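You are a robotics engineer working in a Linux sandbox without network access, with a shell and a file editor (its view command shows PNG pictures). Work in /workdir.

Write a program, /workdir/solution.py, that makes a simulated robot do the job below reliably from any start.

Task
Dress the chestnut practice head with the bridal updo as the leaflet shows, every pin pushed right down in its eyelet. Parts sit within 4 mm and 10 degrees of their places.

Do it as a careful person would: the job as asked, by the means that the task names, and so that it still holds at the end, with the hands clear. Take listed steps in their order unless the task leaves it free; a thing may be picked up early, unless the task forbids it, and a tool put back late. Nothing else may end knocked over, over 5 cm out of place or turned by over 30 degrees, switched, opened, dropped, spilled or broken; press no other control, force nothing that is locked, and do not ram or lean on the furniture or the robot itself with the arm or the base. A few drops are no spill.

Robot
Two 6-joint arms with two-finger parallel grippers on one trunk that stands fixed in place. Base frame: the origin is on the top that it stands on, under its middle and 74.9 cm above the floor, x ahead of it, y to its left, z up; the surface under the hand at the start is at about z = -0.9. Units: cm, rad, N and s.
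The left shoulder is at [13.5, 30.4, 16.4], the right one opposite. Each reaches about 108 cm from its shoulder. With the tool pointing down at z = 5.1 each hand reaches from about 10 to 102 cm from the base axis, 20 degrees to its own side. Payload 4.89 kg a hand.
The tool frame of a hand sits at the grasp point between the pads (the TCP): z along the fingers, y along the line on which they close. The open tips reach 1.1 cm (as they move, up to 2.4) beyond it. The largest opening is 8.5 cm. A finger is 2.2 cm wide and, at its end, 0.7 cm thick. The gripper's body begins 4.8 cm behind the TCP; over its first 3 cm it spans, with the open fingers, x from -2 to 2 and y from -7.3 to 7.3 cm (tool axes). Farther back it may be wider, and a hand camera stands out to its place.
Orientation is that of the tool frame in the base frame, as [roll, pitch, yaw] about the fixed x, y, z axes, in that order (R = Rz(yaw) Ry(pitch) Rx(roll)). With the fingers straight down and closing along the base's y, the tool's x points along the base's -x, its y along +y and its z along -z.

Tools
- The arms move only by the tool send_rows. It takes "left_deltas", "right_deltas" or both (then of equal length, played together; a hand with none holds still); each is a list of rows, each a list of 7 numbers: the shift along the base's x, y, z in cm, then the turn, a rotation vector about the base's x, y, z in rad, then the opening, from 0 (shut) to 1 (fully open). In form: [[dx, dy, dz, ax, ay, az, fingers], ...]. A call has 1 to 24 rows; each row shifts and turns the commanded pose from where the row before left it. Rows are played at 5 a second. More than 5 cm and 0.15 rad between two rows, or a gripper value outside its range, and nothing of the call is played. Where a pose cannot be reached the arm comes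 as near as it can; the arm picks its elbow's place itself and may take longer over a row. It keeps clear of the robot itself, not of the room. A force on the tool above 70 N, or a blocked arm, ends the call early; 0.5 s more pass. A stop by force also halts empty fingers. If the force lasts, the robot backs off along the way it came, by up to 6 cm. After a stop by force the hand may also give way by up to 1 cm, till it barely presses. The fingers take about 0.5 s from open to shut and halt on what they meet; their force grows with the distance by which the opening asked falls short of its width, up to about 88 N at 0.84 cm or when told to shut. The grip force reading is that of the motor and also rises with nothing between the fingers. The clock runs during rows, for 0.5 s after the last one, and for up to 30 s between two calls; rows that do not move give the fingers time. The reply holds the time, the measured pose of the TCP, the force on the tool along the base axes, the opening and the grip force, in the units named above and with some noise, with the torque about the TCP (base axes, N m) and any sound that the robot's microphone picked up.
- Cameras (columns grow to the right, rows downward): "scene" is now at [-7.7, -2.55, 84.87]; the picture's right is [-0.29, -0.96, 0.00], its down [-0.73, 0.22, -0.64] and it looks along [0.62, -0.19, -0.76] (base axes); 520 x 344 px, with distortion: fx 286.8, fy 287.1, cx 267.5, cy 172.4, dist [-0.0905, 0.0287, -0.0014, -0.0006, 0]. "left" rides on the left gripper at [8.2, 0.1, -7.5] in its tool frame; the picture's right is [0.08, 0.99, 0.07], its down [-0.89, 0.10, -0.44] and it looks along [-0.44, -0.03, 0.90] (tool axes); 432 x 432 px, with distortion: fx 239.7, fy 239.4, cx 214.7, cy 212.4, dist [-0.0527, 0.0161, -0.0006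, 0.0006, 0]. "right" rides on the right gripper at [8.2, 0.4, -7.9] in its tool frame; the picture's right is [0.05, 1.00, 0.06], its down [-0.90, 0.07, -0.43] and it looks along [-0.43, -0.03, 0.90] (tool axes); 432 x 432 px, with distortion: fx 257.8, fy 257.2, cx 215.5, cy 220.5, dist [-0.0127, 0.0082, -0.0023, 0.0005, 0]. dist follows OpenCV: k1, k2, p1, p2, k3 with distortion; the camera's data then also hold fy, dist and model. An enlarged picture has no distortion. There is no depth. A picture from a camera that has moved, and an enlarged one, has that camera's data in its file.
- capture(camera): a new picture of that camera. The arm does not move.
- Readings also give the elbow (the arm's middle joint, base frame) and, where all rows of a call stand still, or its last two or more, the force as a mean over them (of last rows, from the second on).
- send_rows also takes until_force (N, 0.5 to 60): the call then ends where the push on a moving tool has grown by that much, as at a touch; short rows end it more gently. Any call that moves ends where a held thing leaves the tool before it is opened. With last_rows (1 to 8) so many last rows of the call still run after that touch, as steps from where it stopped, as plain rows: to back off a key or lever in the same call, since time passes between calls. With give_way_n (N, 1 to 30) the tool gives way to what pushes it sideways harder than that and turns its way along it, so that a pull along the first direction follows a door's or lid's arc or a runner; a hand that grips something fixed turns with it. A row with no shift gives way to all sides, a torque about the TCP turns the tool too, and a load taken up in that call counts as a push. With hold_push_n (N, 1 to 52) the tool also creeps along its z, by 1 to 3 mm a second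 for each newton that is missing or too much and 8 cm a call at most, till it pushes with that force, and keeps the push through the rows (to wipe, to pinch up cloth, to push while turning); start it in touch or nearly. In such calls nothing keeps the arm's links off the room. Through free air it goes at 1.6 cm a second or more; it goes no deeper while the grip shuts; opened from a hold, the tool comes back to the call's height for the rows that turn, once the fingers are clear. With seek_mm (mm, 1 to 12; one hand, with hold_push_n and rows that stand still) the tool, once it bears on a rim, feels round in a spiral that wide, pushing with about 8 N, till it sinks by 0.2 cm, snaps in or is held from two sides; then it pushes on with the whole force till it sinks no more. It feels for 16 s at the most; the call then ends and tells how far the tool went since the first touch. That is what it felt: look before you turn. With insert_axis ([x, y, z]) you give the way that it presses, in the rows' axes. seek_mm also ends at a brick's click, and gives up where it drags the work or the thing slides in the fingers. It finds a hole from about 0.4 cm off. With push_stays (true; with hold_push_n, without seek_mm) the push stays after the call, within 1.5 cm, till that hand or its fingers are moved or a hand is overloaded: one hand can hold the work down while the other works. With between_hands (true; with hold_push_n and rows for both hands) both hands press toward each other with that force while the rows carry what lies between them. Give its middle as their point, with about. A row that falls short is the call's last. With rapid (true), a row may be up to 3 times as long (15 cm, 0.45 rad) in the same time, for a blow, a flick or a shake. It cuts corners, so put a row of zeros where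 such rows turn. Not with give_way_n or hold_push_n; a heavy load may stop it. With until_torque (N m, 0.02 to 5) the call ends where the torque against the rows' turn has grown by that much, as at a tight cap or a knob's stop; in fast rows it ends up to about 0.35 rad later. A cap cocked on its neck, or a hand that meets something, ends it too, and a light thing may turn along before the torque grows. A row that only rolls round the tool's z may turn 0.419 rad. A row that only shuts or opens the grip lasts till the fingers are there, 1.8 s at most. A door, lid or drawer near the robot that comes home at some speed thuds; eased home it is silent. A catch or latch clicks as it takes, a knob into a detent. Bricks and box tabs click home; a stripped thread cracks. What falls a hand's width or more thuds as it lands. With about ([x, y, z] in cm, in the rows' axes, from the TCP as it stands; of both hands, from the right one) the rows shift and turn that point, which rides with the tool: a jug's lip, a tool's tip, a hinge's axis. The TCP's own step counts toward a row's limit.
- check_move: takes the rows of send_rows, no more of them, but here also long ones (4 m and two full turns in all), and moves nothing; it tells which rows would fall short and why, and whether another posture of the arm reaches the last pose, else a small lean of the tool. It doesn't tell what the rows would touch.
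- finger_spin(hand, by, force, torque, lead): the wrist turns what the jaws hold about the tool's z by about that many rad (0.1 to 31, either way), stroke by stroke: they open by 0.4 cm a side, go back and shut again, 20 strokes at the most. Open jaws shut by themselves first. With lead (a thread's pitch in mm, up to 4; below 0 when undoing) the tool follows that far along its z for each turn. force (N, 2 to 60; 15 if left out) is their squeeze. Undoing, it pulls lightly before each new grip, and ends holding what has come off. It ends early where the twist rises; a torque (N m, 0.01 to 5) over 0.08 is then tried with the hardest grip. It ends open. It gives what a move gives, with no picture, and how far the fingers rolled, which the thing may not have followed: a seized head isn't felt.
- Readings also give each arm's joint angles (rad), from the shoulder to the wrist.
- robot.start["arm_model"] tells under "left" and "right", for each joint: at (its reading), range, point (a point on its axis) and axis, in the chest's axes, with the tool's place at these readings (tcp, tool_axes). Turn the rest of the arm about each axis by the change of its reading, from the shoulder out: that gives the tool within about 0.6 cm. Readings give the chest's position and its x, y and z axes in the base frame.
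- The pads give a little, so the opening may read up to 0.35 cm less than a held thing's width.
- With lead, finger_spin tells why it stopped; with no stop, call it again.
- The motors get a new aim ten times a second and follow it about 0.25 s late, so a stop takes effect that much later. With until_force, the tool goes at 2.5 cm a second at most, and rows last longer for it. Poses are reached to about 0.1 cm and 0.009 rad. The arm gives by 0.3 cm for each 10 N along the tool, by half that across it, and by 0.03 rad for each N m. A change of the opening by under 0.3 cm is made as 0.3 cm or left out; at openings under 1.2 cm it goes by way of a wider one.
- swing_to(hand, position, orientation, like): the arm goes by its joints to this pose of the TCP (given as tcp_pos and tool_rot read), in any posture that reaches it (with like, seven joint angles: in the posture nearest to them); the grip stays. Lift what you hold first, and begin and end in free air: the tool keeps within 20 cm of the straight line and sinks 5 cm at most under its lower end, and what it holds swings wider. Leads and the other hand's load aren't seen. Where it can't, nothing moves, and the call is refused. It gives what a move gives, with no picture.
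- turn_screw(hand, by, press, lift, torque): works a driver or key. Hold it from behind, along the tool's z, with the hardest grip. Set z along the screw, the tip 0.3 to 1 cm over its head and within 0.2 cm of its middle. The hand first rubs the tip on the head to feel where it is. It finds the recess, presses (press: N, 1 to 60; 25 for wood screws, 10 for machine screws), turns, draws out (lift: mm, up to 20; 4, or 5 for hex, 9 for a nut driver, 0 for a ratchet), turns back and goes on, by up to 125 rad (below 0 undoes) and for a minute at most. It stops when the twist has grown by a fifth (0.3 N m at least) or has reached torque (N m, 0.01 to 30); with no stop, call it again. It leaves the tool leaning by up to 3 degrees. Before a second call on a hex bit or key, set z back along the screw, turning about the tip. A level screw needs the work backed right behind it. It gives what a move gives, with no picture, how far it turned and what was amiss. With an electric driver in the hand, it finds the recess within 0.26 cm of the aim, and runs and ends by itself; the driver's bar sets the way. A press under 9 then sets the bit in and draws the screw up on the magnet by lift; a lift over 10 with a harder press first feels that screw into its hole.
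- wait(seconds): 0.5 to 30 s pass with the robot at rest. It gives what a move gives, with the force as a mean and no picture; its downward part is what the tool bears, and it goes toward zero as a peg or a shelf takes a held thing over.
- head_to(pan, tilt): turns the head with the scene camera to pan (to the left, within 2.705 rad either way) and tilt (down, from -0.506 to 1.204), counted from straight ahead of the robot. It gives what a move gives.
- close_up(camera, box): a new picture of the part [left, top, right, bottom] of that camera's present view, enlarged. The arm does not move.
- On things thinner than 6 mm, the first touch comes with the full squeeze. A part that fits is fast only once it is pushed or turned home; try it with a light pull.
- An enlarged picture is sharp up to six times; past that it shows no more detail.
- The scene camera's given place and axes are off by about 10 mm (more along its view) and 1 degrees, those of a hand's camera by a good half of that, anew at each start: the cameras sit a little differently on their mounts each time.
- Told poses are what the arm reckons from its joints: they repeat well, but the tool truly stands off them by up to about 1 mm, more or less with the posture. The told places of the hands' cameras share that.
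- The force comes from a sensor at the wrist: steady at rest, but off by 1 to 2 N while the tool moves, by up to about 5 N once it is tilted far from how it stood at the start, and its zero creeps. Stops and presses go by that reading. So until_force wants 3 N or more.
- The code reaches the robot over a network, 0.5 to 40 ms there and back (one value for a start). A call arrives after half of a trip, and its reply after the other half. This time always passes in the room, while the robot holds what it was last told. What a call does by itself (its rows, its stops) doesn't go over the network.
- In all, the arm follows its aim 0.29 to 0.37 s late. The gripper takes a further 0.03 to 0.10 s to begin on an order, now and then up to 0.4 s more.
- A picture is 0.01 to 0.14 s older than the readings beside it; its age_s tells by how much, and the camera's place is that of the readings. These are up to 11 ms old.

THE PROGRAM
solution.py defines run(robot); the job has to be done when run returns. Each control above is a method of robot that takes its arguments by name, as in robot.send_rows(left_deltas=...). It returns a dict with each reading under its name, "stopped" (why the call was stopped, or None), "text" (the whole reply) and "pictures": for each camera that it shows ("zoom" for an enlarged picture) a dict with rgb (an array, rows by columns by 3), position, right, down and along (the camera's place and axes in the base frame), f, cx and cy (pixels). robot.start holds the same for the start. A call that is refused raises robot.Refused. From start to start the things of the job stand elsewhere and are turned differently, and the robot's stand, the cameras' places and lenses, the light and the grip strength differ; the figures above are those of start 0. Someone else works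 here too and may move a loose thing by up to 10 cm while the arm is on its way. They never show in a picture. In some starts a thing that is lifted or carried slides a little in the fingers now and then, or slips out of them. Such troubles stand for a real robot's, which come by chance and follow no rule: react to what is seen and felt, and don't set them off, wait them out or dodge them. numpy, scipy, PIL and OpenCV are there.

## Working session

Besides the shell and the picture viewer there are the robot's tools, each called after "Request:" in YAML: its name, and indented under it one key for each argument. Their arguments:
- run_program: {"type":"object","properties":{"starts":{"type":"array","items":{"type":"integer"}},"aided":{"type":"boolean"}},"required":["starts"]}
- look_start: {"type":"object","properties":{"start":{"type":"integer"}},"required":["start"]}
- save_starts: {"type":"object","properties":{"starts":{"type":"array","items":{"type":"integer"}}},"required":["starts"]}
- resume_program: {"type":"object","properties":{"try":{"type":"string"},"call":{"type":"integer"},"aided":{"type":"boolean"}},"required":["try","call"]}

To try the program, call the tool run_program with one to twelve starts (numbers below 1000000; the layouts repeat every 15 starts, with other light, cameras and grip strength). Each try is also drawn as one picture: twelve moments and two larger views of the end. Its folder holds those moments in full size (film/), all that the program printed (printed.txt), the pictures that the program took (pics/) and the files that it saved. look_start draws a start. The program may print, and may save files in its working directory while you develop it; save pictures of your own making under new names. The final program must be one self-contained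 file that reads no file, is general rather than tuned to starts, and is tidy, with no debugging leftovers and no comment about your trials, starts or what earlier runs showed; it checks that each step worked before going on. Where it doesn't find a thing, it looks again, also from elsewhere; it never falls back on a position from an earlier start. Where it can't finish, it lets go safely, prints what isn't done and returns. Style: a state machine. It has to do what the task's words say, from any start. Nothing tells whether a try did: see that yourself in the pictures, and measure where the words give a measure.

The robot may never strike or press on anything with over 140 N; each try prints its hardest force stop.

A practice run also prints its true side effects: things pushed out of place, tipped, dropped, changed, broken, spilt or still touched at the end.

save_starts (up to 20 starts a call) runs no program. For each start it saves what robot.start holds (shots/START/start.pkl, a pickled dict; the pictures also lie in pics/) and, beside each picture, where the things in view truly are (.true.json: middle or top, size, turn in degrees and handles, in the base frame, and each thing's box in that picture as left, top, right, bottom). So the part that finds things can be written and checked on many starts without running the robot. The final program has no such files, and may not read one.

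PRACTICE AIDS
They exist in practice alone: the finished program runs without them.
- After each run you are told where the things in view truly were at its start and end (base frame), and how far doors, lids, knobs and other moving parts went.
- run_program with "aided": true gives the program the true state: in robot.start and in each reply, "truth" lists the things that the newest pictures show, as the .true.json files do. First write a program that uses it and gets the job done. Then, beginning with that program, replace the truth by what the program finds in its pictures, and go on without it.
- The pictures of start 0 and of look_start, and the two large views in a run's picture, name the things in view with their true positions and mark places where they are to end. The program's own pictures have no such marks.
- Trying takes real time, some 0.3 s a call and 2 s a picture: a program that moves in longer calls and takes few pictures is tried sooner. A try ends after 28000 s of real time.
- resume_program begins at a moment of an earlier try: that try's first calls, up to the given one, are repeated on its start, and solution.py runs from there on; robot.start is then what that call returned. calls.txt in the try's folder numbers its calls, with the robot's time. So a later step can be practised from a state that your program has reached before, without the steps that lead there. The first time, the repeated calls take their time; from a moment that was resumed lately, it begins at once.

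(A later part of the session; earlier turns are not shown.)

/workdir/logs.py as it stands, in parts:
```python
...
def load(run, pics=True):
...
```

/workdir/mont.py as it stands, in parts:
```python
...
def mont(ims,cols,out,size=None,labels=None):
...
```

```bash
cd /workdir && cat src/a_core.py src/b_cam.py
```

```text
"""Dresses the practice head with the bridal updo.

Units are cm, rad and N; all places are in the robot's base frame unless a name says otherwise.
"""
import itertools

import cv2
import numpy as np
from scipy import ndimage, optimize
from scipy.spatial.transform import Rotation

HANDS = ("left", "right")
UP = np.array([0.0, 0.0, 1.0])
TOOL_DOWN = np.diag([-1.0, 1.0, -1.0])
MAX_OPENING = 8.5
FINGER_HALF_WIDTH = 1.1
FINGER_THICKNESS = 0.7
EYELET_RADIUS = 0.48


class Setback(Exception):
    """A step did not work out; the state machine decides how to go on."""


# ---------------------------------------------------------------- small geometry

def unit(v):
    v = np.asarray(v, float)
    return v / np.maximum(np.linalg.norm(v, axis=-1, keepdims=True), 1e-12)


def norm(v):
    return np.linalg.norm(v, axis=-1)


def dot(a, b):
    return np.sum(a * b, axis=-1)


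def turn(axis, angle):
    """Rotation matrices about an axis, one for each angle."""
    return Rotation.from_rotvec(unit(axis) * np.asarray(angle, float)[..., None]).as_matrix()


def heading(angle):
    """Level unit vectors at these angles from the base's x."""
    angle = np.asarray(angle, float)
    return np.stack([np.cos(angle), np.sin(angle), np.zeros_like(angle)], -1)


def bearing(v):
    return np.arctan2(v[..., 1], v[..., 0])


def wrap(angle, period=2 * np.pi):
    return (angle + period / 2) % period - period / 2


def angle_between(a, b):
    return np.arccos(np.clip(dot(unit(a), unit(b)), -1, 1))


def across(axis):
    """Two unit vectors square to an axis and to each other; the first is level."""
    first = np.cross(UP, axis) if abs(axis[2]) < 0.999 else np.cross([0, 1.0, 0], axis)
    return unit(first), unit(np.cross(axis, first))


def grid(*ranges):
    """All combinations of the values, as one flat array for each range."""
    return [g.ravel() for g in np.meshgrid(*ranges, indexing="ij")]


def other(hand):
    return HANDS[1 - HANDS.index(hand)]


# ---------------------------------------------------------------- obstacles

class Box:
    def __init__(self, centre, axes, size):
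        self.centre, self.axes = np.asarray(centre, float), np.asarray(axes, float)
        self.half = np.asarray(size, float) / 2
        self.reach = norm(self.half)

    def distance(self, points):
        out = np.abs((points - self.centre) @ self.axes) - self.half
        return norm(np.maximum(out, 0)) + np.minimum(out.max(-1), 0)

    def corners(self):
        return self.centre + (np.array(list(itertools.product((-1, 1), repeat=3))) * self.half) @ self.axes.T


class Cylinder:
    def __init__(self, start, end, radius, rounding=0.0):
        start, end = np.asarray(start, float), np.asarray(end, float)
        self.centre, self.axis, self.half = (start + end) / 2, unit(end - start), norm(end - start) / 2
        self.radius, self.rounding = radius, rounding
        self.reach = np.hypot(self.half, radius)

    def distance(self, points):
        offset = points - self.centre
        along = offset @ self.axis
        side = np.sqrt(np.maximum(dot(offset, offset) - along ** 2, 0)) - self.radius + self.rounding
        end = np.abs(along) - self.half + self.rounding
        return (np.hypot(np.maximum(side, 0), np.maximum(end, 0))
                + np.minimum(np.maximum(side, end), 0) - self.rounding)


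class Balls:
    def __init__(self, centres, radii):
        self.centres, self.radii = centres, radii
        self.centre = centres.mean(0)
        self.reach = (norm(centres - self.centre) + radii).max()

    def distance(self, points):
        squares = dot(points, points)[:, None] - 2 * points @ self.centres.T + dot(self.centres, self.centres)
        return (np.sqrt(np.maximum(squares, 0)) - self.radii).min(1)


def clearance(centres, radii, obstacles, enough=4.0):
    """The least gap between each set of balls (sets by balls by 3) and the obstacles, up to `enough`."""
    flat = centres.reshape(-1, 3)
    flat_radii = np.tile(radii, len(centres))
    squares = dot(flat, flat)
    gaps = np.full(len(flat), enough)
    for thing in obstacles:
        near = np.flatnonzero(squares - 2 * flat @ thing.centre + thing.centre @ thing.centre
                              < (thing.reach + enough + flat_radii) ** 2)
        if len(near):
            gaps[near] = np.minimum(gaps[near], thing.distance(flat[near]) - flat_radii[near])
    return gaps.reshape(len(centres), len(radii)).min(1)


# ---------------------------------------------------------------- the arm's shape and joints

def tip_reach(opening):
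    """How far the fingertips stand beyond the TCP; the fingers swing on a linkage."""
    return np.sqrt(5.7 ** 2 - (opening / 2 - 0.6) ** 2) - 3.28


def hand_balls(opening, fine):
    """Balls (tool frame) that cover the gripper and its camera; `fine` traces the fingertips exactly."""
    half, tip = opening / 2, tip_reach(opening)
    balls = []
    for side in (-1, 1):
        if fine:
            balls += [(x, side * (half + y), tip - z, 0.0) for x in np.linspace(-1.1, 1.1, 6)
                      for y in (0, FINGER_THICKNESS) for z in (0, 0.4, 0.8, 1.3, 1.9, 2.6, 3.3)]
        else:
            balls += [(0, side * (half + 0.35), tip - z, 1.3) for z in (0.6, 2.2)]
        balls += [(x, side * (half + y), tip - z, r) for x in (-0.6, 0.6)
                  for y, z, r in ((1.0, 4.4, 1.0), (1.3, 5.6, 1.3), (2.2, 6.4, 1.2))]
        balls += [(0, side * (half / 2 + 3.0), -6.3, 2.1), (0, side * 4.0, -8.2, 2.3)]
    balls += [(0, 0, -7.0, 2.8), (0, 0, -10.0, 4.2), (0, 0, -13.0, 4.4)]
    balls += [(5.5, 0, -10.0, 2.2), (8.7, 0, -8.6, 3.2)]
    balls = np.array(balls)
    return balls[:, :3], balls[:, 3]


class Linkage:
    """Closed-form kinematics of one arm, elbow up.

    A posture is (swing, shoulder, elbow, wrist pitch, wrist yaw, roll); all methods take many at once.
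    """
    LOW = np.array([-1.7, -0.9, 0.2, -1.05, -1.25, -2.9])
    HIGH = np.array([1.7, 1.6, 2.5, 3.4, 1.25, 2.9])
    WEIGHT = np.array([3.0, 3.0, 1.5, 1.0, 1.0, 0.7])

    def __init__(self, model, chest):
        points, axes = np.array(model["point"]) + chest, unit(model["axis"])
        side, tool_z = axes[1], np.array(model["tool_axes"][2])
        self.base = points[0]
        self.upper_side, self.fore_side, self.wrist_side = (points[[1, 3, 5]] - self.base) @ side
        self.upper = norm(np.cross(points[3] - points[1], side))
        self.fore = norm(np.cross(points[4] - points[3], side))
        self.wrist = (points[6] - points[5]) @ unit(np.cross(tool_z, side))
        self.tool = (np.array(model["tcp"]) + chest - points[5]) @ tool_z

    def solve(self, places, axes):
        """Postures for tool poses, and which of them exist within the joints' ranges."""
        tool_z = axes[..., 2]
        wrist = places - self.tool * tool_z - self.base
        swing = bearing(wrist) - np.arcsin(np.clip(self.wrist_side / norm(wrist[..., :2]), -1, 1))
        out, side = heading(swing), heading(swing + np.pi / 2)
        link = unit(np.cross(tool_z, side))
        end = wrist - self.wrist * link
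        r, h = dot(end, out), end[..., 2]
        elbow = np.arccos(np.clip((r * r + h * h - self.upper ** 2 - self.fore ** 2)
                                  / (2 * self.upper * self.fore), -1, 1))
        shoulder = np.arctan2(r, h) - np.arctan2(self.fore * np.sin(elbow), self.upper + self.fore * np.cos(elbow))
        pitch = shoulder + elbow - np.arctan2(-link[..., 2], dot(link, out))
        postures = np.stack([swing, shoulder, elbow, pitch, np.arcsin(np.clip(dot(tool_z, side), -1, 1)),
                             np.arctan2(dot(axes[..., 1], link), -dot(axes[..., 0], link))], -1)
        return postures, np.all((postures > self.LOW) & (postures < self.HIGH), -1)

    def _chain(self, postures):
        swing, shoulder, elbow, pitch, yaw, roll = np.moveaxis(postures, -1, 0)[..., None]
        out, side = heading(swing[..., 0]), heading(swing[..., 0] + np.pi / 2)
        bend = shoulder + elbow
        middle = self.base + self.upper * (np.sin(shoulder) * out + np.cos(shoulder) * UP)
        end = middle + self.fore * (np.sin(bend) * out + np.cos(bend) * UP)
        link = np.cos(bend - pitch) * out - np.sin(bend - pitch) * UP
        z = np.cos(yaw) * np.cross(side, link) + np.sin(yaw) * side
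        x = -np.cos(roll) * link + np.sin(roll) * np.cross(link, z)
        wrist = end + self.wrist_side * side + self.wrist * link
        return side, middle, end, link, wrist, np.stack([x, np.cross(z, x), z], -1)

    def pose(self, postures):
        *_, wrist, axes = self._chain(postures)
        return wrist + self.tool * axes[..., 2], axes

    def balls(self, postures):
        """Balls that cover the links, with a little to spare."""
        side, middle, end, link, wrist, axes = self._chain(postures)
        inward = np.sign(self.wrist_side) * side
        balls = [(self.base + (middle - self.base) * t + self.upper_side * side, 6.0)
                 for t in np.linspace(0.35, 0.85, 8)]
        balls += [(middle + d * inward, 6.8) for d in (0, 4, 8, 12, 16)]
        balls += [(middle + (end - middle) * t + self.fore_side * side, 5.8 if t < 0.2 else 4.9)
                  for t in np.linspace(0.08, 0.92, 12)]
        balls += [(end + d * inward, 5.0) for d in (-2.5, 1, 5, 9)]
        balls += [(wrist - d * link, 5.0) for d in (4, 7, 10, 13)]
        balls += [(wrist + d * axes[..., 2], 5.0) for d in (-3, 0, 4, 8)]
        return np.stack([b[0] for b in balls], -2), np.array([b[1] for b in balls])

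    def folded(self, postures):
        """Whether the hand comes too near its own forearm."""
        side, middle, end, _, wrist, axes = self._chain(postures)
        inward = np.sign(self.wrist_side) * side
        hand = np.array([(0, 0, -13, 4.4), (0, 5.1, -6.3, 2.3), (0, -5.1, -6.3, 2.3), (0, 4.6, -1, 1.3),
                         (0, -4.6, -1, 1.3), (8.7, 0, -8.6, 1.0)])
        points = wrist[:, None] + (hand[:, :3] + [0, 0, self.tool]) @ axes.transpose(0, 2, 1)
        near = np.zeros(len(postures), bool)
        for start, stop in ((middle, end), (end - 2.5 * inward, end + 9 * inward)):
            span, offset = (stop - start)[:, None], points - start[:, None]
            share = np.clip(dot(offset, span) / dot(span, span), 0, 1)
            near |= np.any(norm(offset - share[..., None] * span) < hand[:, 3] + 7.6, 1)
        return near


# ---------------------------------------------------------------- pictures

class Picture:
    """One picture with its camera. `fix` is the mount's error: a shift and a turn in the camera's axes."""

    def __init__(self, data, fix):
        self.rgb = np.ascontiguousarray(data["rgb"], dtype=np.uint8)
        self.told_place = np.array(data["position"], float)
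        told = np.stack([data["right"], data["down"], data["along"]], 1)
        self.told_axes = Rotation.from_matrix(told).as_matrix()
        self.focal = np.array([data["f"], data.get("fy", data["f"])], float)
        self.middle = np.array([data["cx"], data["cy"]], float)
        self.size = np.array(self.rgb.shape[1::-1])
        if data.get("dist") is not None:
            self.rgb = self._undistorted(np.array(data["dist"], float))
        self.correct(fix)

    def _undistorted(self, distortion):
        matrix = np.array([[self.focal[0], 0, self.middle[0]], [0, self.focal[1], self.middle[1]], [0, 0, 1]])
        maps = cv2.initUndistortRectifyMap(matrix, distortion, None, matrix, tuple(self.size.tolist()), cv2.CV_32FC1)
        return cv2.remap(self.rgb, *maps, cv2.INTER_LINEAR, borderMode=cv2.BORDER_REPLICATE)

    def correct(self, fix):
        self.place = self.told_place + self.told_axes @ fix[:3]
        self.axes = self.told_axes @ Rotation.from_rotvec(fix[3:]).as_matrix()

    def depth(self, points):
        return (points - self.place) @ self.axes[:, 2]

    def project(self, points):
        local = (points - self.place) @ self.axes
        return self.middle + self.focal * local[..., :2] / np.maximum(local[..., 2:], 0.1)

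    def pixels_per_cm(self, point):
        return self.focal[0] / self.depth(point)

    def ray(self, pixels):
        flat = (np.asarray(pixels, float) - self.middle) / self.focal
        return unit(np.concatenate([flat, np.ones_like(flat[..., :1])], -1) @ self.axes.T)

    def on_plane(self, pixels, point, normal=UP):
        rays = self.ray(pixels)
        return self.place + rays * (((point - self.place) @ normal) / (rays @ normal))[..., None]

    def shows(self, points, border=0):
        pixels = self.project(points)
        return np.all((pixels >= border) & (pixels <= self.size - 1 - border), -1) & (self.depth(points) > 1)


def sample(image, pixels):
    """Bilinear values of a float image at pixels (any shape by 2)."""
    flat = pixels.reshape(-1, 2).astype(np.float32)
    padded = np.concatenate([flat, np.zeros((-len(flat) % 256, 2), np.float32)]).reshape(-1, 256, 2)
    values = cv2.remap(image, padded, None, cv2.INTER_LINEAR, borderMode=cv2.BORDER_REPLICATE)
    return values.reshape((-1,) + image.shape[2:])[:len(flat)].reshape(pixels.shape[:-1] + image.shape[2:])


def meet(origins, rays):
    """The point nearest to several rays, and its greatest distance from one."""
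    origins, rays = np.asarray(origins), np.asarray(rays)
    off_ray = np.eye(3) - rays[:, :, None] * rays[:, None, :]
    point = np.linalg.lstsq(off_ray.sum(0), np.einsum("nij,nj->i", off_ray, origins), rcond=None)[0]
    return point, norm(np.einsum("nij,nj->ni", off_ray, point - origins)).max()
```

```bash
cd /workdir && cat src/c_see.py src/f_arm.py
```

```text
# ---------------------------------------------------------------- colours

def tones(picture, blur=0.8):
    """Redness, blueness (log ratios to green) and log brightness of each pixel."""
    logs = np.log(cv2.GaussianBlur(picture.rgb.astype(np.float32), (0, 0), blur) + 6)
    return np.stack([logs[..., 0] - logs[..., 1], logs[..., 2] - logs[..., 1], logs.mean(-1)], -1)


def commonest_green(values):
    """The tone of the green table top: the commonest one among the greener of the given tones."""
    greener = values[values[:, 0] <= np.percentile(values[:, 0], 5) + 0.12]
    tone = np.median(greener, 0)
    for _ in range(3):
        tone = np.median(values[norm(values[:, :2] - tone[:2]) < 0.07], 0)
    return tone


def pixel_grid(picture):
    return np.stack(np.meshgrid(np.arange(picture.size[0]), np.arange(picture.size[1])), -1).astype(float)


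def opened(mask, size):
    return cv2.morphologyEx(mask.astype(np.uint8), cv2.MORPH_OPEN, disc(size)).astype(bool)


def closed(mask, size):
    return cv2.morphologyEx(mask.astype(np.uint8), cv2.MORPH_CLOSE, disc(size)).astype(bool)


def disc(size):
    size = int(size) // 2 * 2 + 1
    return cv2.getStructuringElement(cv2.MORPH_ELLIPSE, (size, size))


def largest_patch(mask):
    labels, count = ndimage.label(mask)
    return labels == 1 + np.argmax(np.bincount(labels.ravel())[1:]) if count else mask


def find_head_roughly(picture):
    """The head's place and the table's direction from a scene picture, or None."""
    tone = tones(picture)
    ground = picture.on_plane(pixel_grid(picture), np.zeros(3))
    ahead = (ground[..., 0] > 30) & (ground[..., 0] < 100) & (np.abs(ground[..., 1]) < 50)
    tone -= commonest_green(tone[ahead])
    top = largest_patch(opened(norm(tone[..., :2]) < 0.1, 3) & (norm(ground) < 150))
    direction = wrap(np.radians(cv2.minAreaRect(ground[top][:, :2].astype(np.float32))[2]), np.pi / 2)

    hair = closed((tone[..., 0] > 0.35) & (tone[..., 2] < -0.2), 5).astype(np.float32)
    black = (tone[..., 2] < -0.8).astype(np.float32)
    x, y = grid(np.arange(50, 110, 0.5), np.arange(-50, 50, 0.5))
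    places = np.stack([x, y, np.zeros_like(x)], 1)[:, None]
    cap = np.vstack([heading(np.pi + np.linspace(-1.6, 1.6, 9)) * radius + height * UP
                     for radius, height in ((2, 20.5), (5, 20.0), (7, 18.5), (8, 16.5))])
    foot = heading(np.pi + np.linspace(-1.3, 1.3, 9)) * 5.5 + 0.5 * UP
    scores = sample(hair, picture.project(places + cap)).mean(1) + sample(black, picture.project(places + foot)).mean(1)
    if scores.max() < 1.3:
        return None
    return places[scores > scores.max() - 0.08, 0].mean(0), direction


# ---------------------------------------------------------------- eyelets

def from_above(picture, centre, width, step):
    """The picture laid flat on the level plane through `centre`: its colours and their places."""
    marks = np.arange(-width / 2, width / 2 + step / 2, step)
    places = centre + np.stack([*np.meshgrid(marks, marks), np.zeros((len(marks),) * 2)], -1)
    blur = max(0.5, 0.4 * step * picture.pixels_per_cm(centre))
    return sample(cv2.GaussianBlur(picture.rgb.astype(np.float32), (0, 0), blur), picture.project(places)), places


def brassiness(rgb):
    """High on brass, low on hair."""
    return np.log(rgb + 6) @ np.array([-1.0, 2.0, -0.3], np.float32)


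def eyelet_scores(rgb, step, radius):
    """How much each place of a flat picture looks like the middle of an eyelet."""
    marks = np.arange(-int(1.7 * radius / step), int(1.7 * radius / step) + 1) * step / radius
    x, y = np.meshgrid(marks, marks)
    r, brass = np.hypot(x, y), brassiness(rgb)

    def mean_over(mask):
        return cv2.filter2D(brass, -1, (mask / mask.sum()).astype(np.float32))

    hole = mean_over(r < 0.4)
    sectors = []
    for angle in np.arange(6) * np.pi / 3:
        sector = np.abs(wrap(np.arctan2(y, x) - angle)) < 0.6
        rim = mean_over(sector & (r > 0.62) & (r < 0.98))
        sectors.append(np.minimum(rim - mean_over(sector & (r > 1.15) & (r < 1.6)), rim - hole))
    return np.sort(sectors, 0)[:4].mean(0)


def eyelet_rim(picture, centre, radius):
    """The middle and radius of the rim near `centre`, on its level plane, or None."""
    spokes = heading(np.arange(48) * np.pi / 24)
    brass = brassiness(cv2.GaussianBlur(picture.rgb.astype(np.float32), (0, 0), 0.6))
    for spread in (0.35, 0.15):
        radii = radius * np.arange(0.5, 1.5, 0.02)
        falls = -ndimage.gaussian_filter1d(sample(brass, picture.project(centre + spokes[:, None] * radii[:, None])),
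                                           2.5, axis=1, order=1, mode="nearest")
        found = radii[np.argmax(np.where(np.abs(radii / radius - 1) < spread, falls, -1), 1)]
        fit = optimize.least_squares(lambda c: spokes[:, :2] @ c[:2] + c[2] - found, [0, 0, np.median(found)],
                                     loss="cauchy", f_scale=0.02)
        centre, radius = centre + [*fit.x[:2], 0], fit.x[2]
    return (centre, radius) if np.mean(np.abs(fit.fun) < 0.035) > 0.55 else None


def find_eyelet(picture, near, width):
    """The eyelet that shows best within a square round `near`: its middle on that level, or None."""
    rgb, places = from_above(picture, near, width, 0.05)
    radii = EYELET_RADIUS * np.array([0.8, 0.9, 1.0, 1.12, 1.25])
    scores = np.array([eyelet_scores(rgb, 0.05, radius) for radius in radii]) * picture.shows(places, 8)
    size, *at = np.unravel_index(scores.argmax(), scores.shape)
    rim = eyelet_rim(picture, places[tuple(at)], radii[size]) if scores.max() > 0.15 else None
    return None if rim is None else rim[0]


class MountFit:
    """Finds a hand camera's mounting error, and one fixed point, from many views of that point."""
    SPREAD = np.array([0.5, 0.5, 0.8, 0.012, 0.012, 0.012, 5.0, 5.0, 5.0])
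    NOISE = 0.03

    def __init__(self, point):
        self.guess = np.r_[np.zeros(6), point]
        self.fix, self.point = np.zeros(6), point
        self.covariance = np.diag(self.SPREAD ** 2)
        self.views, self.misses = [], np.zeros(0)

    def _errors(self, values):
        errors = [(values - self.guess) / self.SPREAD]
        for picture, pixel in self.views:
            picture.correct(values[:6])
            errors.append((picture.project(values[6:]) - pixel) / picture.pixels_per_cm(values[6:]) / self.NOISE)
        return np.concatenate(errors)

    def add(self, picture, pixel):
        self.views.append((picture, pixel))
        fit = optimize.least_squares(self._errors, np.r_[self.fix, self.point], x_scale=self.SPREAD,
                                     loss="soft_l1", f_scale=2.5)
        self.fix, self.point = fit.x[:6], fit.x[6:]
        self.covariance = np.linalg.inv(fit.jac.T @ fit.jac)
        self.misses = norm(self._errors(fit.x)[9:].reshape(-1, 2)) * self.NOISE

    def gain(self, eyes, eye_axes):
        """How much a view from each of these camera poses would tell."""
        local = np.einsum("ni,nij->nj", self.point - eyes, eye_axes)
        ray = unit(local)
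        slopes = np.concatenate([np.broadcast_to(-np.eye(3), eye_axes.shape), np.cross(np.eye(3), local[:, None]),
                                 eye_axes.transpose(0, 2, 1)], -1)
        slopes = (np.eye(3) - ray[:, :, None] * ray[:, None]) @ slopes / self.NOISE
        return np.linalg.slogdet(np.eye(3) + slopes @ self.covariance @ slopes.transpose(0, 2, 1))[1]


# ---------------------------------------------------------------- one arm

class Arm:
    """Moves one arm round the obstacles and works its gripper and camera."""

    def __init__(self, robot, hand, surroundings):
        self.robot, self.hand, self.surroundings = robot, hand, surroundings
        self.linkage = Linkage(robot.start["arm_model"][hand], np.array(robot.start["chest position"]))
        self.partner = None
        self.load = np.zeros((0, 4))
        self.fix = np.zeros(6)
        self.random = np.random.default_rng(0)
        self._read(robot.start)
        self.grip = min(self.opening, MAX_OPENING)
        self.lens = {k: v for k, v in robot.start["pictures"][hand].items() if k != "rgb"}
        first = Picture(robot.start["pictures"][hand], self.fix)
        self.picture_size = first.size
        self.mount_place = (first.place - self.place) @ self.axes
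        self.mount_axes = self.axes.T @ first.axes

    def _read(self, reply):
        self.place = np.array(reply[self.hand + "_tcp_pos"], float)
        self.axes = Rotation.from_euler("xyz", reply[self.hand + "_tool_rot"]).as_matrix()
        self.force = np.array(reply[self.hand + "_wrist_force"], float)
        self.opening = float(reply[self.hand + "_gripper_width"])
        self.posture = self.linkage.solve(self.place, self.axes)[0]
        self.stopped = reply["stopped"]

    # -- what is in the way

    def body(self, posture=None):
        """This arm as obstacles for the other one."""
        posture = self.posture if posture is None else posture
        place, axes = self.linkage.pose(posture)
        centres, radii = hand_balls(self.opening, False)
        links, link_radii = self.linkage.balls(posture)
        return [Balls(place + centres @ axes.T, radii + 1.5), Balls(links[:20], link_radii[:20] + 2),
                Balls(links[20:], link_radii[20:] + 2)]

    def gaps(self, postures, obstacles, opening=None, fine=False):
        """The clearance of the whole arm in each posture; the load counts unless `fine`."""
        centres, radii = hand_balls(self.opening if opening is None else opening, fine)
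        if not fine:
            centres, radii = np.vstack([centres, self.load[:, :3]]), np.r_[radii, self.load[:, 3]]
        gaps = np.where(self.linkage.folded(postures), -9.0, clearance(*self.linkage.balls(postures), obstacles))
        free = np.flatnonzero(gaps > -3)
        places, axes = self.linkage.pose(postures[free])
        hand = places[:, None] + centres @ axes.transpose(0, 2, 1)
        gaps[free] = np.minimum(gaps[free], clearance(hand, radii, obstacles))
        return gaps

    def rate(self, places, axes, obstacles, opening=None, fine=False):
        """Postures and clearances for tool poses; a pose out of reach has a clearance of minus infinity."""
        postures, reached = self.linkage.solve(places, axes)
        gaps = np.full(len(postures), -np.inf)
        gaps[reached] = self.gaps(postures[reached], obstacles, opening, fine)
        return postures, gaps

    def effort(self, postures):
        return norm((postures - self.posture) * Linkage.WEIGHT)

    # -- planning

    def _route(self, goal, margin=1.5):
        """Postures that lead from here to the goal, clear of everything."""
        obstacles = self.surroundings() + self.partner.body()
        ends = np.stack([self.posture, goal])
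        end_gaps = self.gaps(ends, obstacles) - 0.15

        def free(a, b):
            steps = np.linspace(a, b, int(norm((b - a) * Linkage.WEIGHT) / 0.05) + 2)
            leeway = (end_gaps + 2.5 * norm((steps[:, None] - ends) * Linkage.WEIGHT)).min(1)
            return bool(np.all(self.gaps(steps, obstacles) >= np.minimum(margin, leeway)))

        if free(*ends):
            return list(ends)
        route = self._grow_trees(ends, free)
        route = [q for a, b in zip(route, route[1:]) for q in (a, (a + b) / 2)] + [goal]
        short, at = [route[0]], 0
        while at < len(route) - 1:
            at = next(k for k in range(len(route) - 1, at, -1) if k == at + 1 or free(route[at], route[k]))
            short.append(route[at])
        return short

    def _grow_trees(self, ends, free):
        """Grows a random tree of free postures from each end until the two join."""
        trees = [[[ends[0]]], [[ends[1]]]]
        spread = np.array([0.25, 0.3, 0.4, 0.5, 0.4, 0.4])
        for step in range(1200):
            near, far = trees[step % 2], trees[1 - step % 2]
            aim = ends[0] + (ends[1] - ends[0]) * self.random.uniform(-0.1, 1.1) + self.random.normal(size=6) * spread
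            aim = np.clip(aim - [0, 0.25, 0, 0, 0, 0], Linkage.LOW, Linkage.HIGH)
            branch = min(near, key=lambda b: norm((b[-1] - aim) * Linkage.WEIGHT))
            stride = self.random.uniform(0.15, 1.0) / norm((aim - branch[-1]) * Linkage.WEIGHT)
            new = branch[-1] + (aim - branch[-1]) * min(1.0, stride)
            if not free(branch[-1], new):
                continue
            near.append(branch + [new])
            facing = min(far, key=lambda b: norm((b[-1] - new) * Linkage.WEIGHT))
            if free(new, facing[-1]):
                route = near[-1] + facing[::-1]
                return route if step % 2 == 0 else route[::-1]
        raise Setback(f"the {self.hand} arm finds no free way")

    # -- moving

    def _play(self, rows, **options):
        for first in range(0, len(rows), 24):
            batch = [[float(v) for v in row] for row in rows[first:first + 24]]
            reply = self.robot.send_rows(**{self.hand + "_deltas": batch}, **options)
            self._read(reply)
            if self.stopped:
                break
        return reply

    def _row(self, shift=(0, 0, 0), rotation=(0, 0, 0)):
        return [*shift, *rotation, np.clip(self.grip / MAX_OPENING, 0, 1)]

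    def travel(self, goal):
        """Goes to a posture through free air."""
        pace = 0.65 if len(self.load) else 0.9
        for _ in range(3):
            route = self._route(goal)
            dense = np.vstack([np.linspace(a, b, 200) for a, b in zip(route, route[1:])])
            places, axes = self.linkage.pose(dense)
            turns = Rotation.from_matrix(axes[1:] @ axes[:-1].transpose(0, 2, 1)).magnitude()
            spent = np.r_[0, np.cumsum(np.maximum(norm(np.diff(places, axis=0)) / 5, turns / 0.15))] / pace
            speeds = np.r_[0.4, np.ones(int(spent[-1]) + 1), 0.4]
            marks = np.r_[0, np.cumsum(speeds)] * spent[-1] / speeds.sum()
            places, axes = self.linkage.pose(np.stack([np.interp(marks, spent, q) for q in dense.T], 1))
            turns = Rotation.from_matrix(axes[1:] @ axes[:-1].transpose(0, 2, 1)).as_rotvec()
            self._play([self._row(s, t) for s, t in zip(np.diff(places, axis=0), turns)])
            if self.stopped:
                raise Setback(f"the {self.hand} arm was stopped: {self.stopped}")
            if norm(self.place - places[-1]) < 1.0:
                return
        raise Setback(f"the {self.hand} arm fell short")

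    def slide(self, place, axes=None, step=2.0, **options):
        """Goes straight to a pose, `step` cm a row."""
        shift = place - self.place
        rotation = np.zeros(3) if axes is None else Rotation.from_matrix(axes @ self.axes.T).as_rotvec()
        count = int(max(norm(shift) / step, norm(rotation) / 0.1)) + 1
        return self._play([self._row(shift / count, rotation / count)] * count, **options)

        self.grip = float(np.clip(opening, 0, MAX_OPENING))
        self._play([self._row()])

    # -- looking

    def camera_pose(self, place, axes):
        """Where the camera truly is when the tool is at this pose."""
        return (place + axes @ (self.mount_place + self.mount_axes @ self.fix[:3]),
                axes @ self.mount_axes @ Rotation.from_rotvec(self.fix[3:]).as_matrix())

    def viewpoints(self, target, sights, distances, aim=(0.0, -0.2)):
        """Free postures that see the target along the given lines of sight, at `aim` (tangents) in the picture.

        Returns the postures and, for each, the index of its line of sight.
        """
        index, rolls = grid(np.arange(len(sights)), np.arange(0, 2 * np.pi, np.pi / 9))
        eye, eye_axes = self.camera_pose(np.zeros(3), np.eye(3))
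        line = eye_axes @ unit([*aim, 1.0])
        frames = np.array([np.stack([*across(s), s], 1) for s in sights])
        axes = frames[index] @ turn(UP, rolls) @ np.stack([*across(line), line])
        places = target - (sights * np.reshape(distances, (-1, 1)))[index] - axes @ eye
        postures, gaps = self.rate(places, axes, self.surroundings() + self.partner.body())
        good = (gaps > 1.5) & (postures[:, 2] > 0.35)
        return postures[good], index[good]

    def capture(self):
        return Picture(self.robot.capture(camera=self.hand)["pictures"][self.hand], self.fix)

    def close_up(self, target, width):
        """An enlarged picture, about `width` cm wide at the target."""
        eye, eye_axes = self.camera_pose(self.place, self.axes)
        return enlarged(self.robot, self.hand, self.lens, self.picture_size, (target - eye) @ eye_axes, width, self.fix)


def enlarged(robot, camera, lens, size, local, width, fix):
    """An enlarged picture round a point that is given in the camera's axes."""
    flat = local[:2] / max(local[2], 1.0)
    k1, k2 = lens["dist"][:2] if lens.get("dist") is not None else (0, 0)
    pixel = lens["f"] * flat * (1 + k1 * (flat @ flat) + k2 * (flat @ flat) ** 2) + [lens["cx"], lens["cy"]]
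    half = np.clip(width / 2 * lens["f"] / max(local[2], 1.0), size.min() / 12, size.min() / 2 - 1)
    pixel = np.clip(pixel, half, size - half)
    box = [int(round(v)) for v in (*(pixel - half), *(pixel + half))]
    return Picture(robot.close_up(camera=camera, box=box)["pictures"]["zoom"], fix)
```

```bash
cd /workdir && cat src/dbg.py src/x1.py logs.py show.py mont.py build.sh
```

```text
import pickle, time, os
class Spy:
    """debug wrapper: logs every call and reply"""
    def __init__(s, robot):
        s._r = robot; s.start = robot.start; s.Refused = robot.Refused; s.log = []; s.tag = ''; s.truth = robot.start.get('truth'); s.n=0; s.last=robot.start
        s._add('start', {}, robot.start)
    def _add(s, name, kw, rep):
        rec = dict(rep)
        rec['pictures'] = {c: dict(p, rgb=cv2.imencode('.jpg', np.ascontiguousarray(p['rgb'][:, :, ::-1]), [cv2.IMWRITE_JPEG_QUALITY, 97, cv2.IMWRITE_JPEG_SAMPLING_FACTOR, cv2.IMWRITE_JPEG_SAMPLING_FACTOR_444])[1].tobytes()) for c, p in rep.get('pictures', {}).items()}
        with open('log%02d.pkl' % (s.n//100), 'ab') as f: pickle.dump((s.n, s.tag, name, kw, rec, time.time()), f)
        s.n+=1
    def __getattr__(s, name):
        fn = getattr(s._r, name)
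        def call(**kw):
            rep = fn(**kw)
            s._add(name, kw, rep); s.last = rep
            if rep.get('truth'): s.truth = rep['truth']
            return rep
        return call

def sights_round(elevations, count=12):
    az, el = grid(np.arange(count) * 2 * np.pi / count, elevations)
    return heading(az) * np.cos(el)[:, None] - UP * np.sin(el)[:, None]

def calibrate(a, top, obst):
    fit = MountFit(top)
    sights = sights_round([0.7,0.95,1.25])
    for k in range(10):
        if k<3:
            options=[(22,(0,-0.25)),(28,(0,-0.25))] if k<2 else [(d,aim) for d in (14,19,30) for aim in ((-0.5,-0.5),(0.5,-0.5),(0,0.12),(-0.5,0),(0.5,0))]
            q=np.vstack([a.viewpoints(fit.point, sights, [d]*len(sights), aim)[0] for d,aim in options])
            print(len(q))
        width=12 if k<2 else 6
        gain = fit.gain(*a.camera_pose(*a.linkage.pose(q)))
        j=np.argmax(gain-0.3*a.effort(q)); a.travel(q[j]); q=np.delete(q,j,0)
        p = a.close_up(fit.point, width)
        c = find_eyelet(p, fit.point, width)
        if c is None: print('miss'); continue
        fit.add(p, p.project(c)); a.fix = fit.fix
        if k>=1: obst[2]=Cylinder(fit.point*[1,1,0],fit.point,9,4)
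        if k>6: print(k, fit.point.round(2), fit.fix[:3].round(2), np.degrees(fit.fix[3:]).round(2), np.sqrt(np.diag(fit.covariance))[[0,1,2,6,7,8]].round(2))
    print(fit.misses.round(3))
    return fit.point

def run(robot):
    robot = Spy(robot)
    obst = [Box([60,0,-10.0],np.eye(3),[300,300,20]), Box([75,0,14],np.eye(3),[84,160,30])]
    arms = {h: Arm(robot,h,lambda: list(obst)) for h in HANDS}
    for h in HANDS: arms[h].partner = arms[other(h)]
    park=lambda h: arms[h].travel(np.array([(1 if h=='left' else -1)*0.9,-0.1,1.45,1.35,0,0]))
    for h in HANDS: park(h)
    robot.head_to(pan=0.0, tilt=0.85)
    robot.tag='scene'
    head,yaw=find_head_roughly(Picture(robot.capture(camera='scene')['pictures']['scene'],np.zeros(6)))
    F=turn(UP,yaw)
    obst[1:]=[Box(head+F@[-33,-34,14],F,[26,56,30]), Cylinder(head,head+28*UP,10), Box([75,0,8],np.eye(3),[84,160,17])]
    top=head+23*UP
    for h in HANDS:
        a=arms[h]; robot.tag='calib '+h
        top=calibrate(a,top,obst)
        pickle.dump((top,a.fix),open(h+'.pkl','wb'))
        if h=='left':
            robot.tag='side'
            for az,el,z,d,w in ((-1.2,0.15,-3,30,24),(0.0,0.6,-20,38,20)):
                q,i=a.viewpoints(top+z*UP,(heading(yaw+az)*np.cos(el)-UP*np.sin(el))[None],[d],(0,-0.4))
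                if len(q):
                    a.travel(q[np.argmin(a.effort(q))]); a.close_up(top+z*UP,w); a.capture()
        park(h)
    obst.pop()
    a=arms['left']; b=arms['right']
    robot.tag='touch'
    spot=head+F@[-30,42,0]
    a.travel(a.linkage.solve(spot+6*UP,TOOL_DOWN)[0])
    for w in (8.5,5,3,1.5,0):
        a.set_grip(w); r=a.slide(spot-2*UP,step=0.25,until_force=4); print(w,a.opening,a.place,a.force,a.stopped,'table',round(a.place[2]-tip_reach(a.opening),2))
        a.slide(spot+4*UP)
    print(r['text'])
    robot.tag='gripper'
    P=np.array([45,15,45.])
    a.set_grip(2.5)
    for ang in (0,np.pi/2):
        a.travel(a.linkage.solve(P,turn(UP,ang)@TOOL_DOWN)[0])
        if ang==0:
            q,i=b.viewpoints(P+5*UP,np.array([[0,1.0,0.0]]),[35],(0,-0.2)); b.travel(q[np.argmin(b.effort(q))])
        b.capture(); b.close_up(P+5*UP,26)
import pickle,glob,cv2,numpy as np,os
def load(run, pics=True):
    out=[]
    for fn in sorted(glob.glob(run+'/log[0-9]*.pkl')):
        with open(fn,'rb') as f:
            while True:
                try: n,tag,name,kw,rec,t=pickle.load(f)
                except EOFError: break
                if pics:
                    for p in rec['pictures'].values(): p['rgb']=cv2.imdecode(np.frombuffer(p['rgb'],np.uint8),1)[:,:,::-1].copy()
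                out.append(dict(n=n,tag=tag,name=name,kw=kw,rep=rec,t=t,pic=(list(rec['pictures'].values()) or [None])[0]))
    return out
def src(*extra):
    ns={}
    for f in sorted(glob.glob('/workdir/src/[a-h]_*.py'))+list(extra): exec(compile(open(f).read(),f,'exec'),ns)
    return ns
def plane(p,o,u,v,ur,vr,k,sample,step=1):
    U,V=np.meshgrid(np.arange(ur[0],ur[1],1/k),np.arange(vr[1],vr[0],-1/k))
    im=sample(p.rgb.astype(np.float32),p.project(o+U[...,None]*u+V[...,None]*v))
    im=(255*(im/255)**0.7).astype(np.uint8)[:,:,::-1].copy()
    ov=im.copy()
    for a in np.arange(ur[0],ur[1],step):
        cv2.line(ov,(int((a-ur[0])*k),0),(int((a-ur[0])*k),2000),(0,255,255) if round(a/step)%5==0 else (255,255,255),1)
    for a in np.arange(vr[0],vr[1],step):
        cv2.line(ov,(0,int((vr[1]-a)*k)),(2000,int((vr[1]-a)*k)),(0,255,255) if round(a/step)%5==0 else (255,255,255),1)
    im=cv2.addWeighted(im,.75,ov,.25,0)
    for a in np.arange(vr[0],vr[1],step):
        if round(a/step)%5==0: cv2.putText(im,'%g'%round(a,2),(0,int((vr[1]-a)*k)),0,.5,(0,0,255),1)
    return im
import sys
from logs import *
L=load(sys.argv[1],False)
a=int(sys.argv[2]); b=int(sys.argv[3]) if len(sys.argv)>3 else None
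std=('tcp_pos','tool_rot','wrist_force','torque:','gripper_width','grip_force','joint angles','elbow:','chest ','head pan','time_s','joints allow','taken','times; it has')
for l in L[a:b]:
    r=l['rep'];kw=dict(l['kw'])
    h=[k[:-7] for k in kw if k.endswith('_deltas')]
    s=f"{l['n']} {l['tag']} {l['name'][:5]}"
    if h:
        h=h[0];rows=np.array(kw.pop(h+'_deltas'))
        s+=f" {h[0]} t={r['time_s']} n={len(rows)} d={rows[:,:3].sum(0).round(2)} g={rows[-1,6]*8.5:.2f} {kw or ''} -> {r[h+'_tcp_pos']} F={r[h+'_wrist_force']} w={r[h+'_gripper_width']} gf={r[h+'_grip_force']}"
        if len(sys.argv)>4: s+=f" q={r[h+'_joint angles']} rot={r[h+'_tool_rot']}"
    ex=[t for t in r['text'].split('\n') if not any(k in t for k in std)]
    print(s,' | '.join(ex))
import sys,cv2,numpy as np
def mont(ims,cols,out,size=None,labels=None):
    ims=[cv2.resize(i,size,interpolation=cv2.INTER_AREA if size[0]<i.shape[1] else cv2.INTER_CUBIC) if size else i.copy() for i in ims]
    H=max(i.shape[0] for i in ims);W=max(i.shape[1] for i in ims)
    rows=(len(ims)+cols-1)//cols
    M=np.zeros((H*rows,W*cols,3),np.uint8)
    for k,i in enumerate(ims):
        if i.ndim==2: i=cv2.cvtColor(i,cv2.COLOR_GRAY2BGR)
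        if labels: cv2.putText(i,str(labels[k]),(3,13),0,0.45,(0,255,255),1)
        M[k//cols*H:k//cols*H+i.shape[0],k%cols*W:k%cols*W+i.shape[1]]=i
    cv2.imwrite(out,M)
if __name__=='__main__':
    out=sys.argv[1];cols=int(sys.argv[2]);sz=int(sys.argv[3]);fs=sys.argv[4:]
    mont([cv2.imread(f) for f in fs],cols,out,(sz,sz) if sz else None,[f.split('/')[-1][:-4] for f in fs])
#!/bin/bash
# usage: build.sh extra files...
cd /workdir; cat src/[a-h]_*.py "$@" > solution.py; python3 -m py_compile solution.py
```

```bash
cd /workdir && ls runs/011_start4 runs/005_start0 runs/005_start0/pics | head -100; cat shots/4/*scene*.true.json | head -c 5000; ls shots/4 tmp
```

```text
runs/005_start0:
calls.txt
film
film.png
log.pkl
pics
printed.txt
solution.py

runs/005_start0/pics:
000_left.json
000_left.png
000_right.json
000_right.png
000_scene.json
000_scene.png
001_zoom.json
001_zoom.png
004_right.json
004_right.png
005_zoom.json
005_zoom.png
006_zoom.json
006_zoom.png
007_zoom.json
007_zoom.png
008_zoom.json
008_zoom.png
012_right.json
012_right.png
013_zoom.json
013_zoom.png
017_right.json
017_right.png
019_right.json
019_right.png
020_zoom.json
020_zoom.png
026_left.json
026_left.png
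027_zoom.json
027_zoom.png
029_left.json
029_left.png
030_zoom.json
030_zoom.png

runs/011_start4:
calls.txt
film
film.png
left.pkl
log00.pkl
pics
printed.txt
right.pkl
solution.py
shots/4:
pics
start.pkl

tmp:
a.png
b.png
c.png
scenes0.png
scenes1.png
scenes2.pngcat: 'shots/4/*scene*.true.json': No such file or directory
```

View /workdir/start0/pics/000_scene.png

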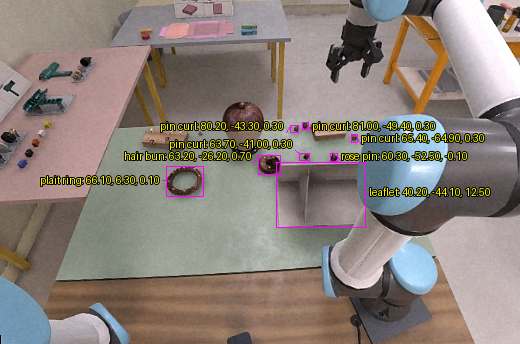

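```bash
cd /workdir && ls shots/4/pics; python3 -c "
import json
d=json.load(open('shots/4/pics/000_scene.true.json'))
print(type(d)); 
for t in (d if isinstance(d,list) else d['things']): print(t)
" | head -40; cat > /tmp/v.py <<'E'
import sys; sys.path.insert(0,'/workdir')
from logs import *; from mont import mont
L=load('/workdir/runs/007_start4')
ims=[];lab=[]
for l in L:
    if l['pic'] is not None and l['n']>0:
        ims.append(l['pic']['rgb'][:,:,::-1]); lab.append(l['tag'][:40])
print(len(ims))
mont(ims,6,'/workdir/tmp/a.png',(300,300),lab)
E
python3 /tmp/v.py
```

```text
000_left.json
000_left.png
000_left.true.json
000_right.json
000_right.png
000_right.true.json
000_scene.json
000_scene.png
000_scene.true.json
<class 'dict'>
{'name': 'hair bun', 'centre': [73.4, -16.9, 1.3], 'size': [9.0, 9.0, 3.3], 'yaw': 151.0, 'tilt': 0, 'foot_top_z': [-0.4, 3.0], 'box': [301, 169, 323, 183]}
{'name': 'plait ring', 'centre': [58.7, 24.8, 0.7], 'size': [14.5, 14.5, 2.2], 'yaw': 122.0, 'tilt': 0, 'foot_top_z': [-1.1, 2.5], 'box': [189, 189, 226, 220]}
{'name': 'pin curl', 'centre': [91.1, 3.9, 1.8], 'size': [2.6, 2.6, 4.2], 'yaw': 125.0, 'tilt': 180, 'foot_top_z': [-0.4, 3.9], 'box': [262, 148, 267, 154]}
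{'name': 'pin curl', 'centre': [96.1, 1.1, 1.8], 'size': [2.6, 2.6, 4.2], 'yaw': -73.0, 'tilt': 180, 'foot_top_z': [-0.4, 3.9], 'box': [268, 140, 273, 147]}
{'name': 'pin curl', 'centre': [85.0, -0.1, 1.8], 'size': [2.6, 2.6, 4.2], 'yaw': -163.0, 'tilt': 180, 'foot_top_z': [-0.4, 3.9], 'box': [270, 157, 275, 163]}
{'name': 'pin curl', 'centre': [79.6, -29.9, 1.8], 'size': [2.6, 2.6, 4.2], 'yaw': -45.0, 'tilt': 180, 'foot_top_z': [-0.4, 3.9], 'box': [337, 164, 343, 173]}
{'name': 'pin curl', 'centre': [91.3, -4.2, 1.8], 'size': [2.6, 2.6, 4.2], 'yaw': -155.0, 'tilt': 180, 'foot_top_z': [-0.4, 3.9], 'box': [279, 148, 284, 154]}
{'name': 'pearl pin', 'centre': [86.6, 42.6, 2.9], 'size': [1.5, 1.5, 3.6], 'yaw': 119.0, 'tilt': 0, 'foot_top_z': [1.1, 4.7]}
{'name': 'blossom pin', 'centre': [82.4, 40.2, 2.7], 'size': [2.0, 2.0, 3.2], 'yaw': 64.0, 'tilt': 0, 'foot_top_z': [1.1, 4.3]}
{'name': 'rose pin', 'centre': [83.1, -20.7, 0.5], 'size': [3.0, 3.0, 5.8], 'yaw': -177.0, 'tilt': 73, 'foot_top_z': [-2.3, 3.3], 'box': [312, 161, 325, 167]}
{'name': 'leaflet', 'centre': [53.6, -23.4, 12.8], 'size': [41.8, 19.2, 26.4], 'yaw': 92.0, 'tilt': 0, 'foot_top_z': [-0.4, 26.0], 'box': [277, 182, 417, 243]}
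47
```

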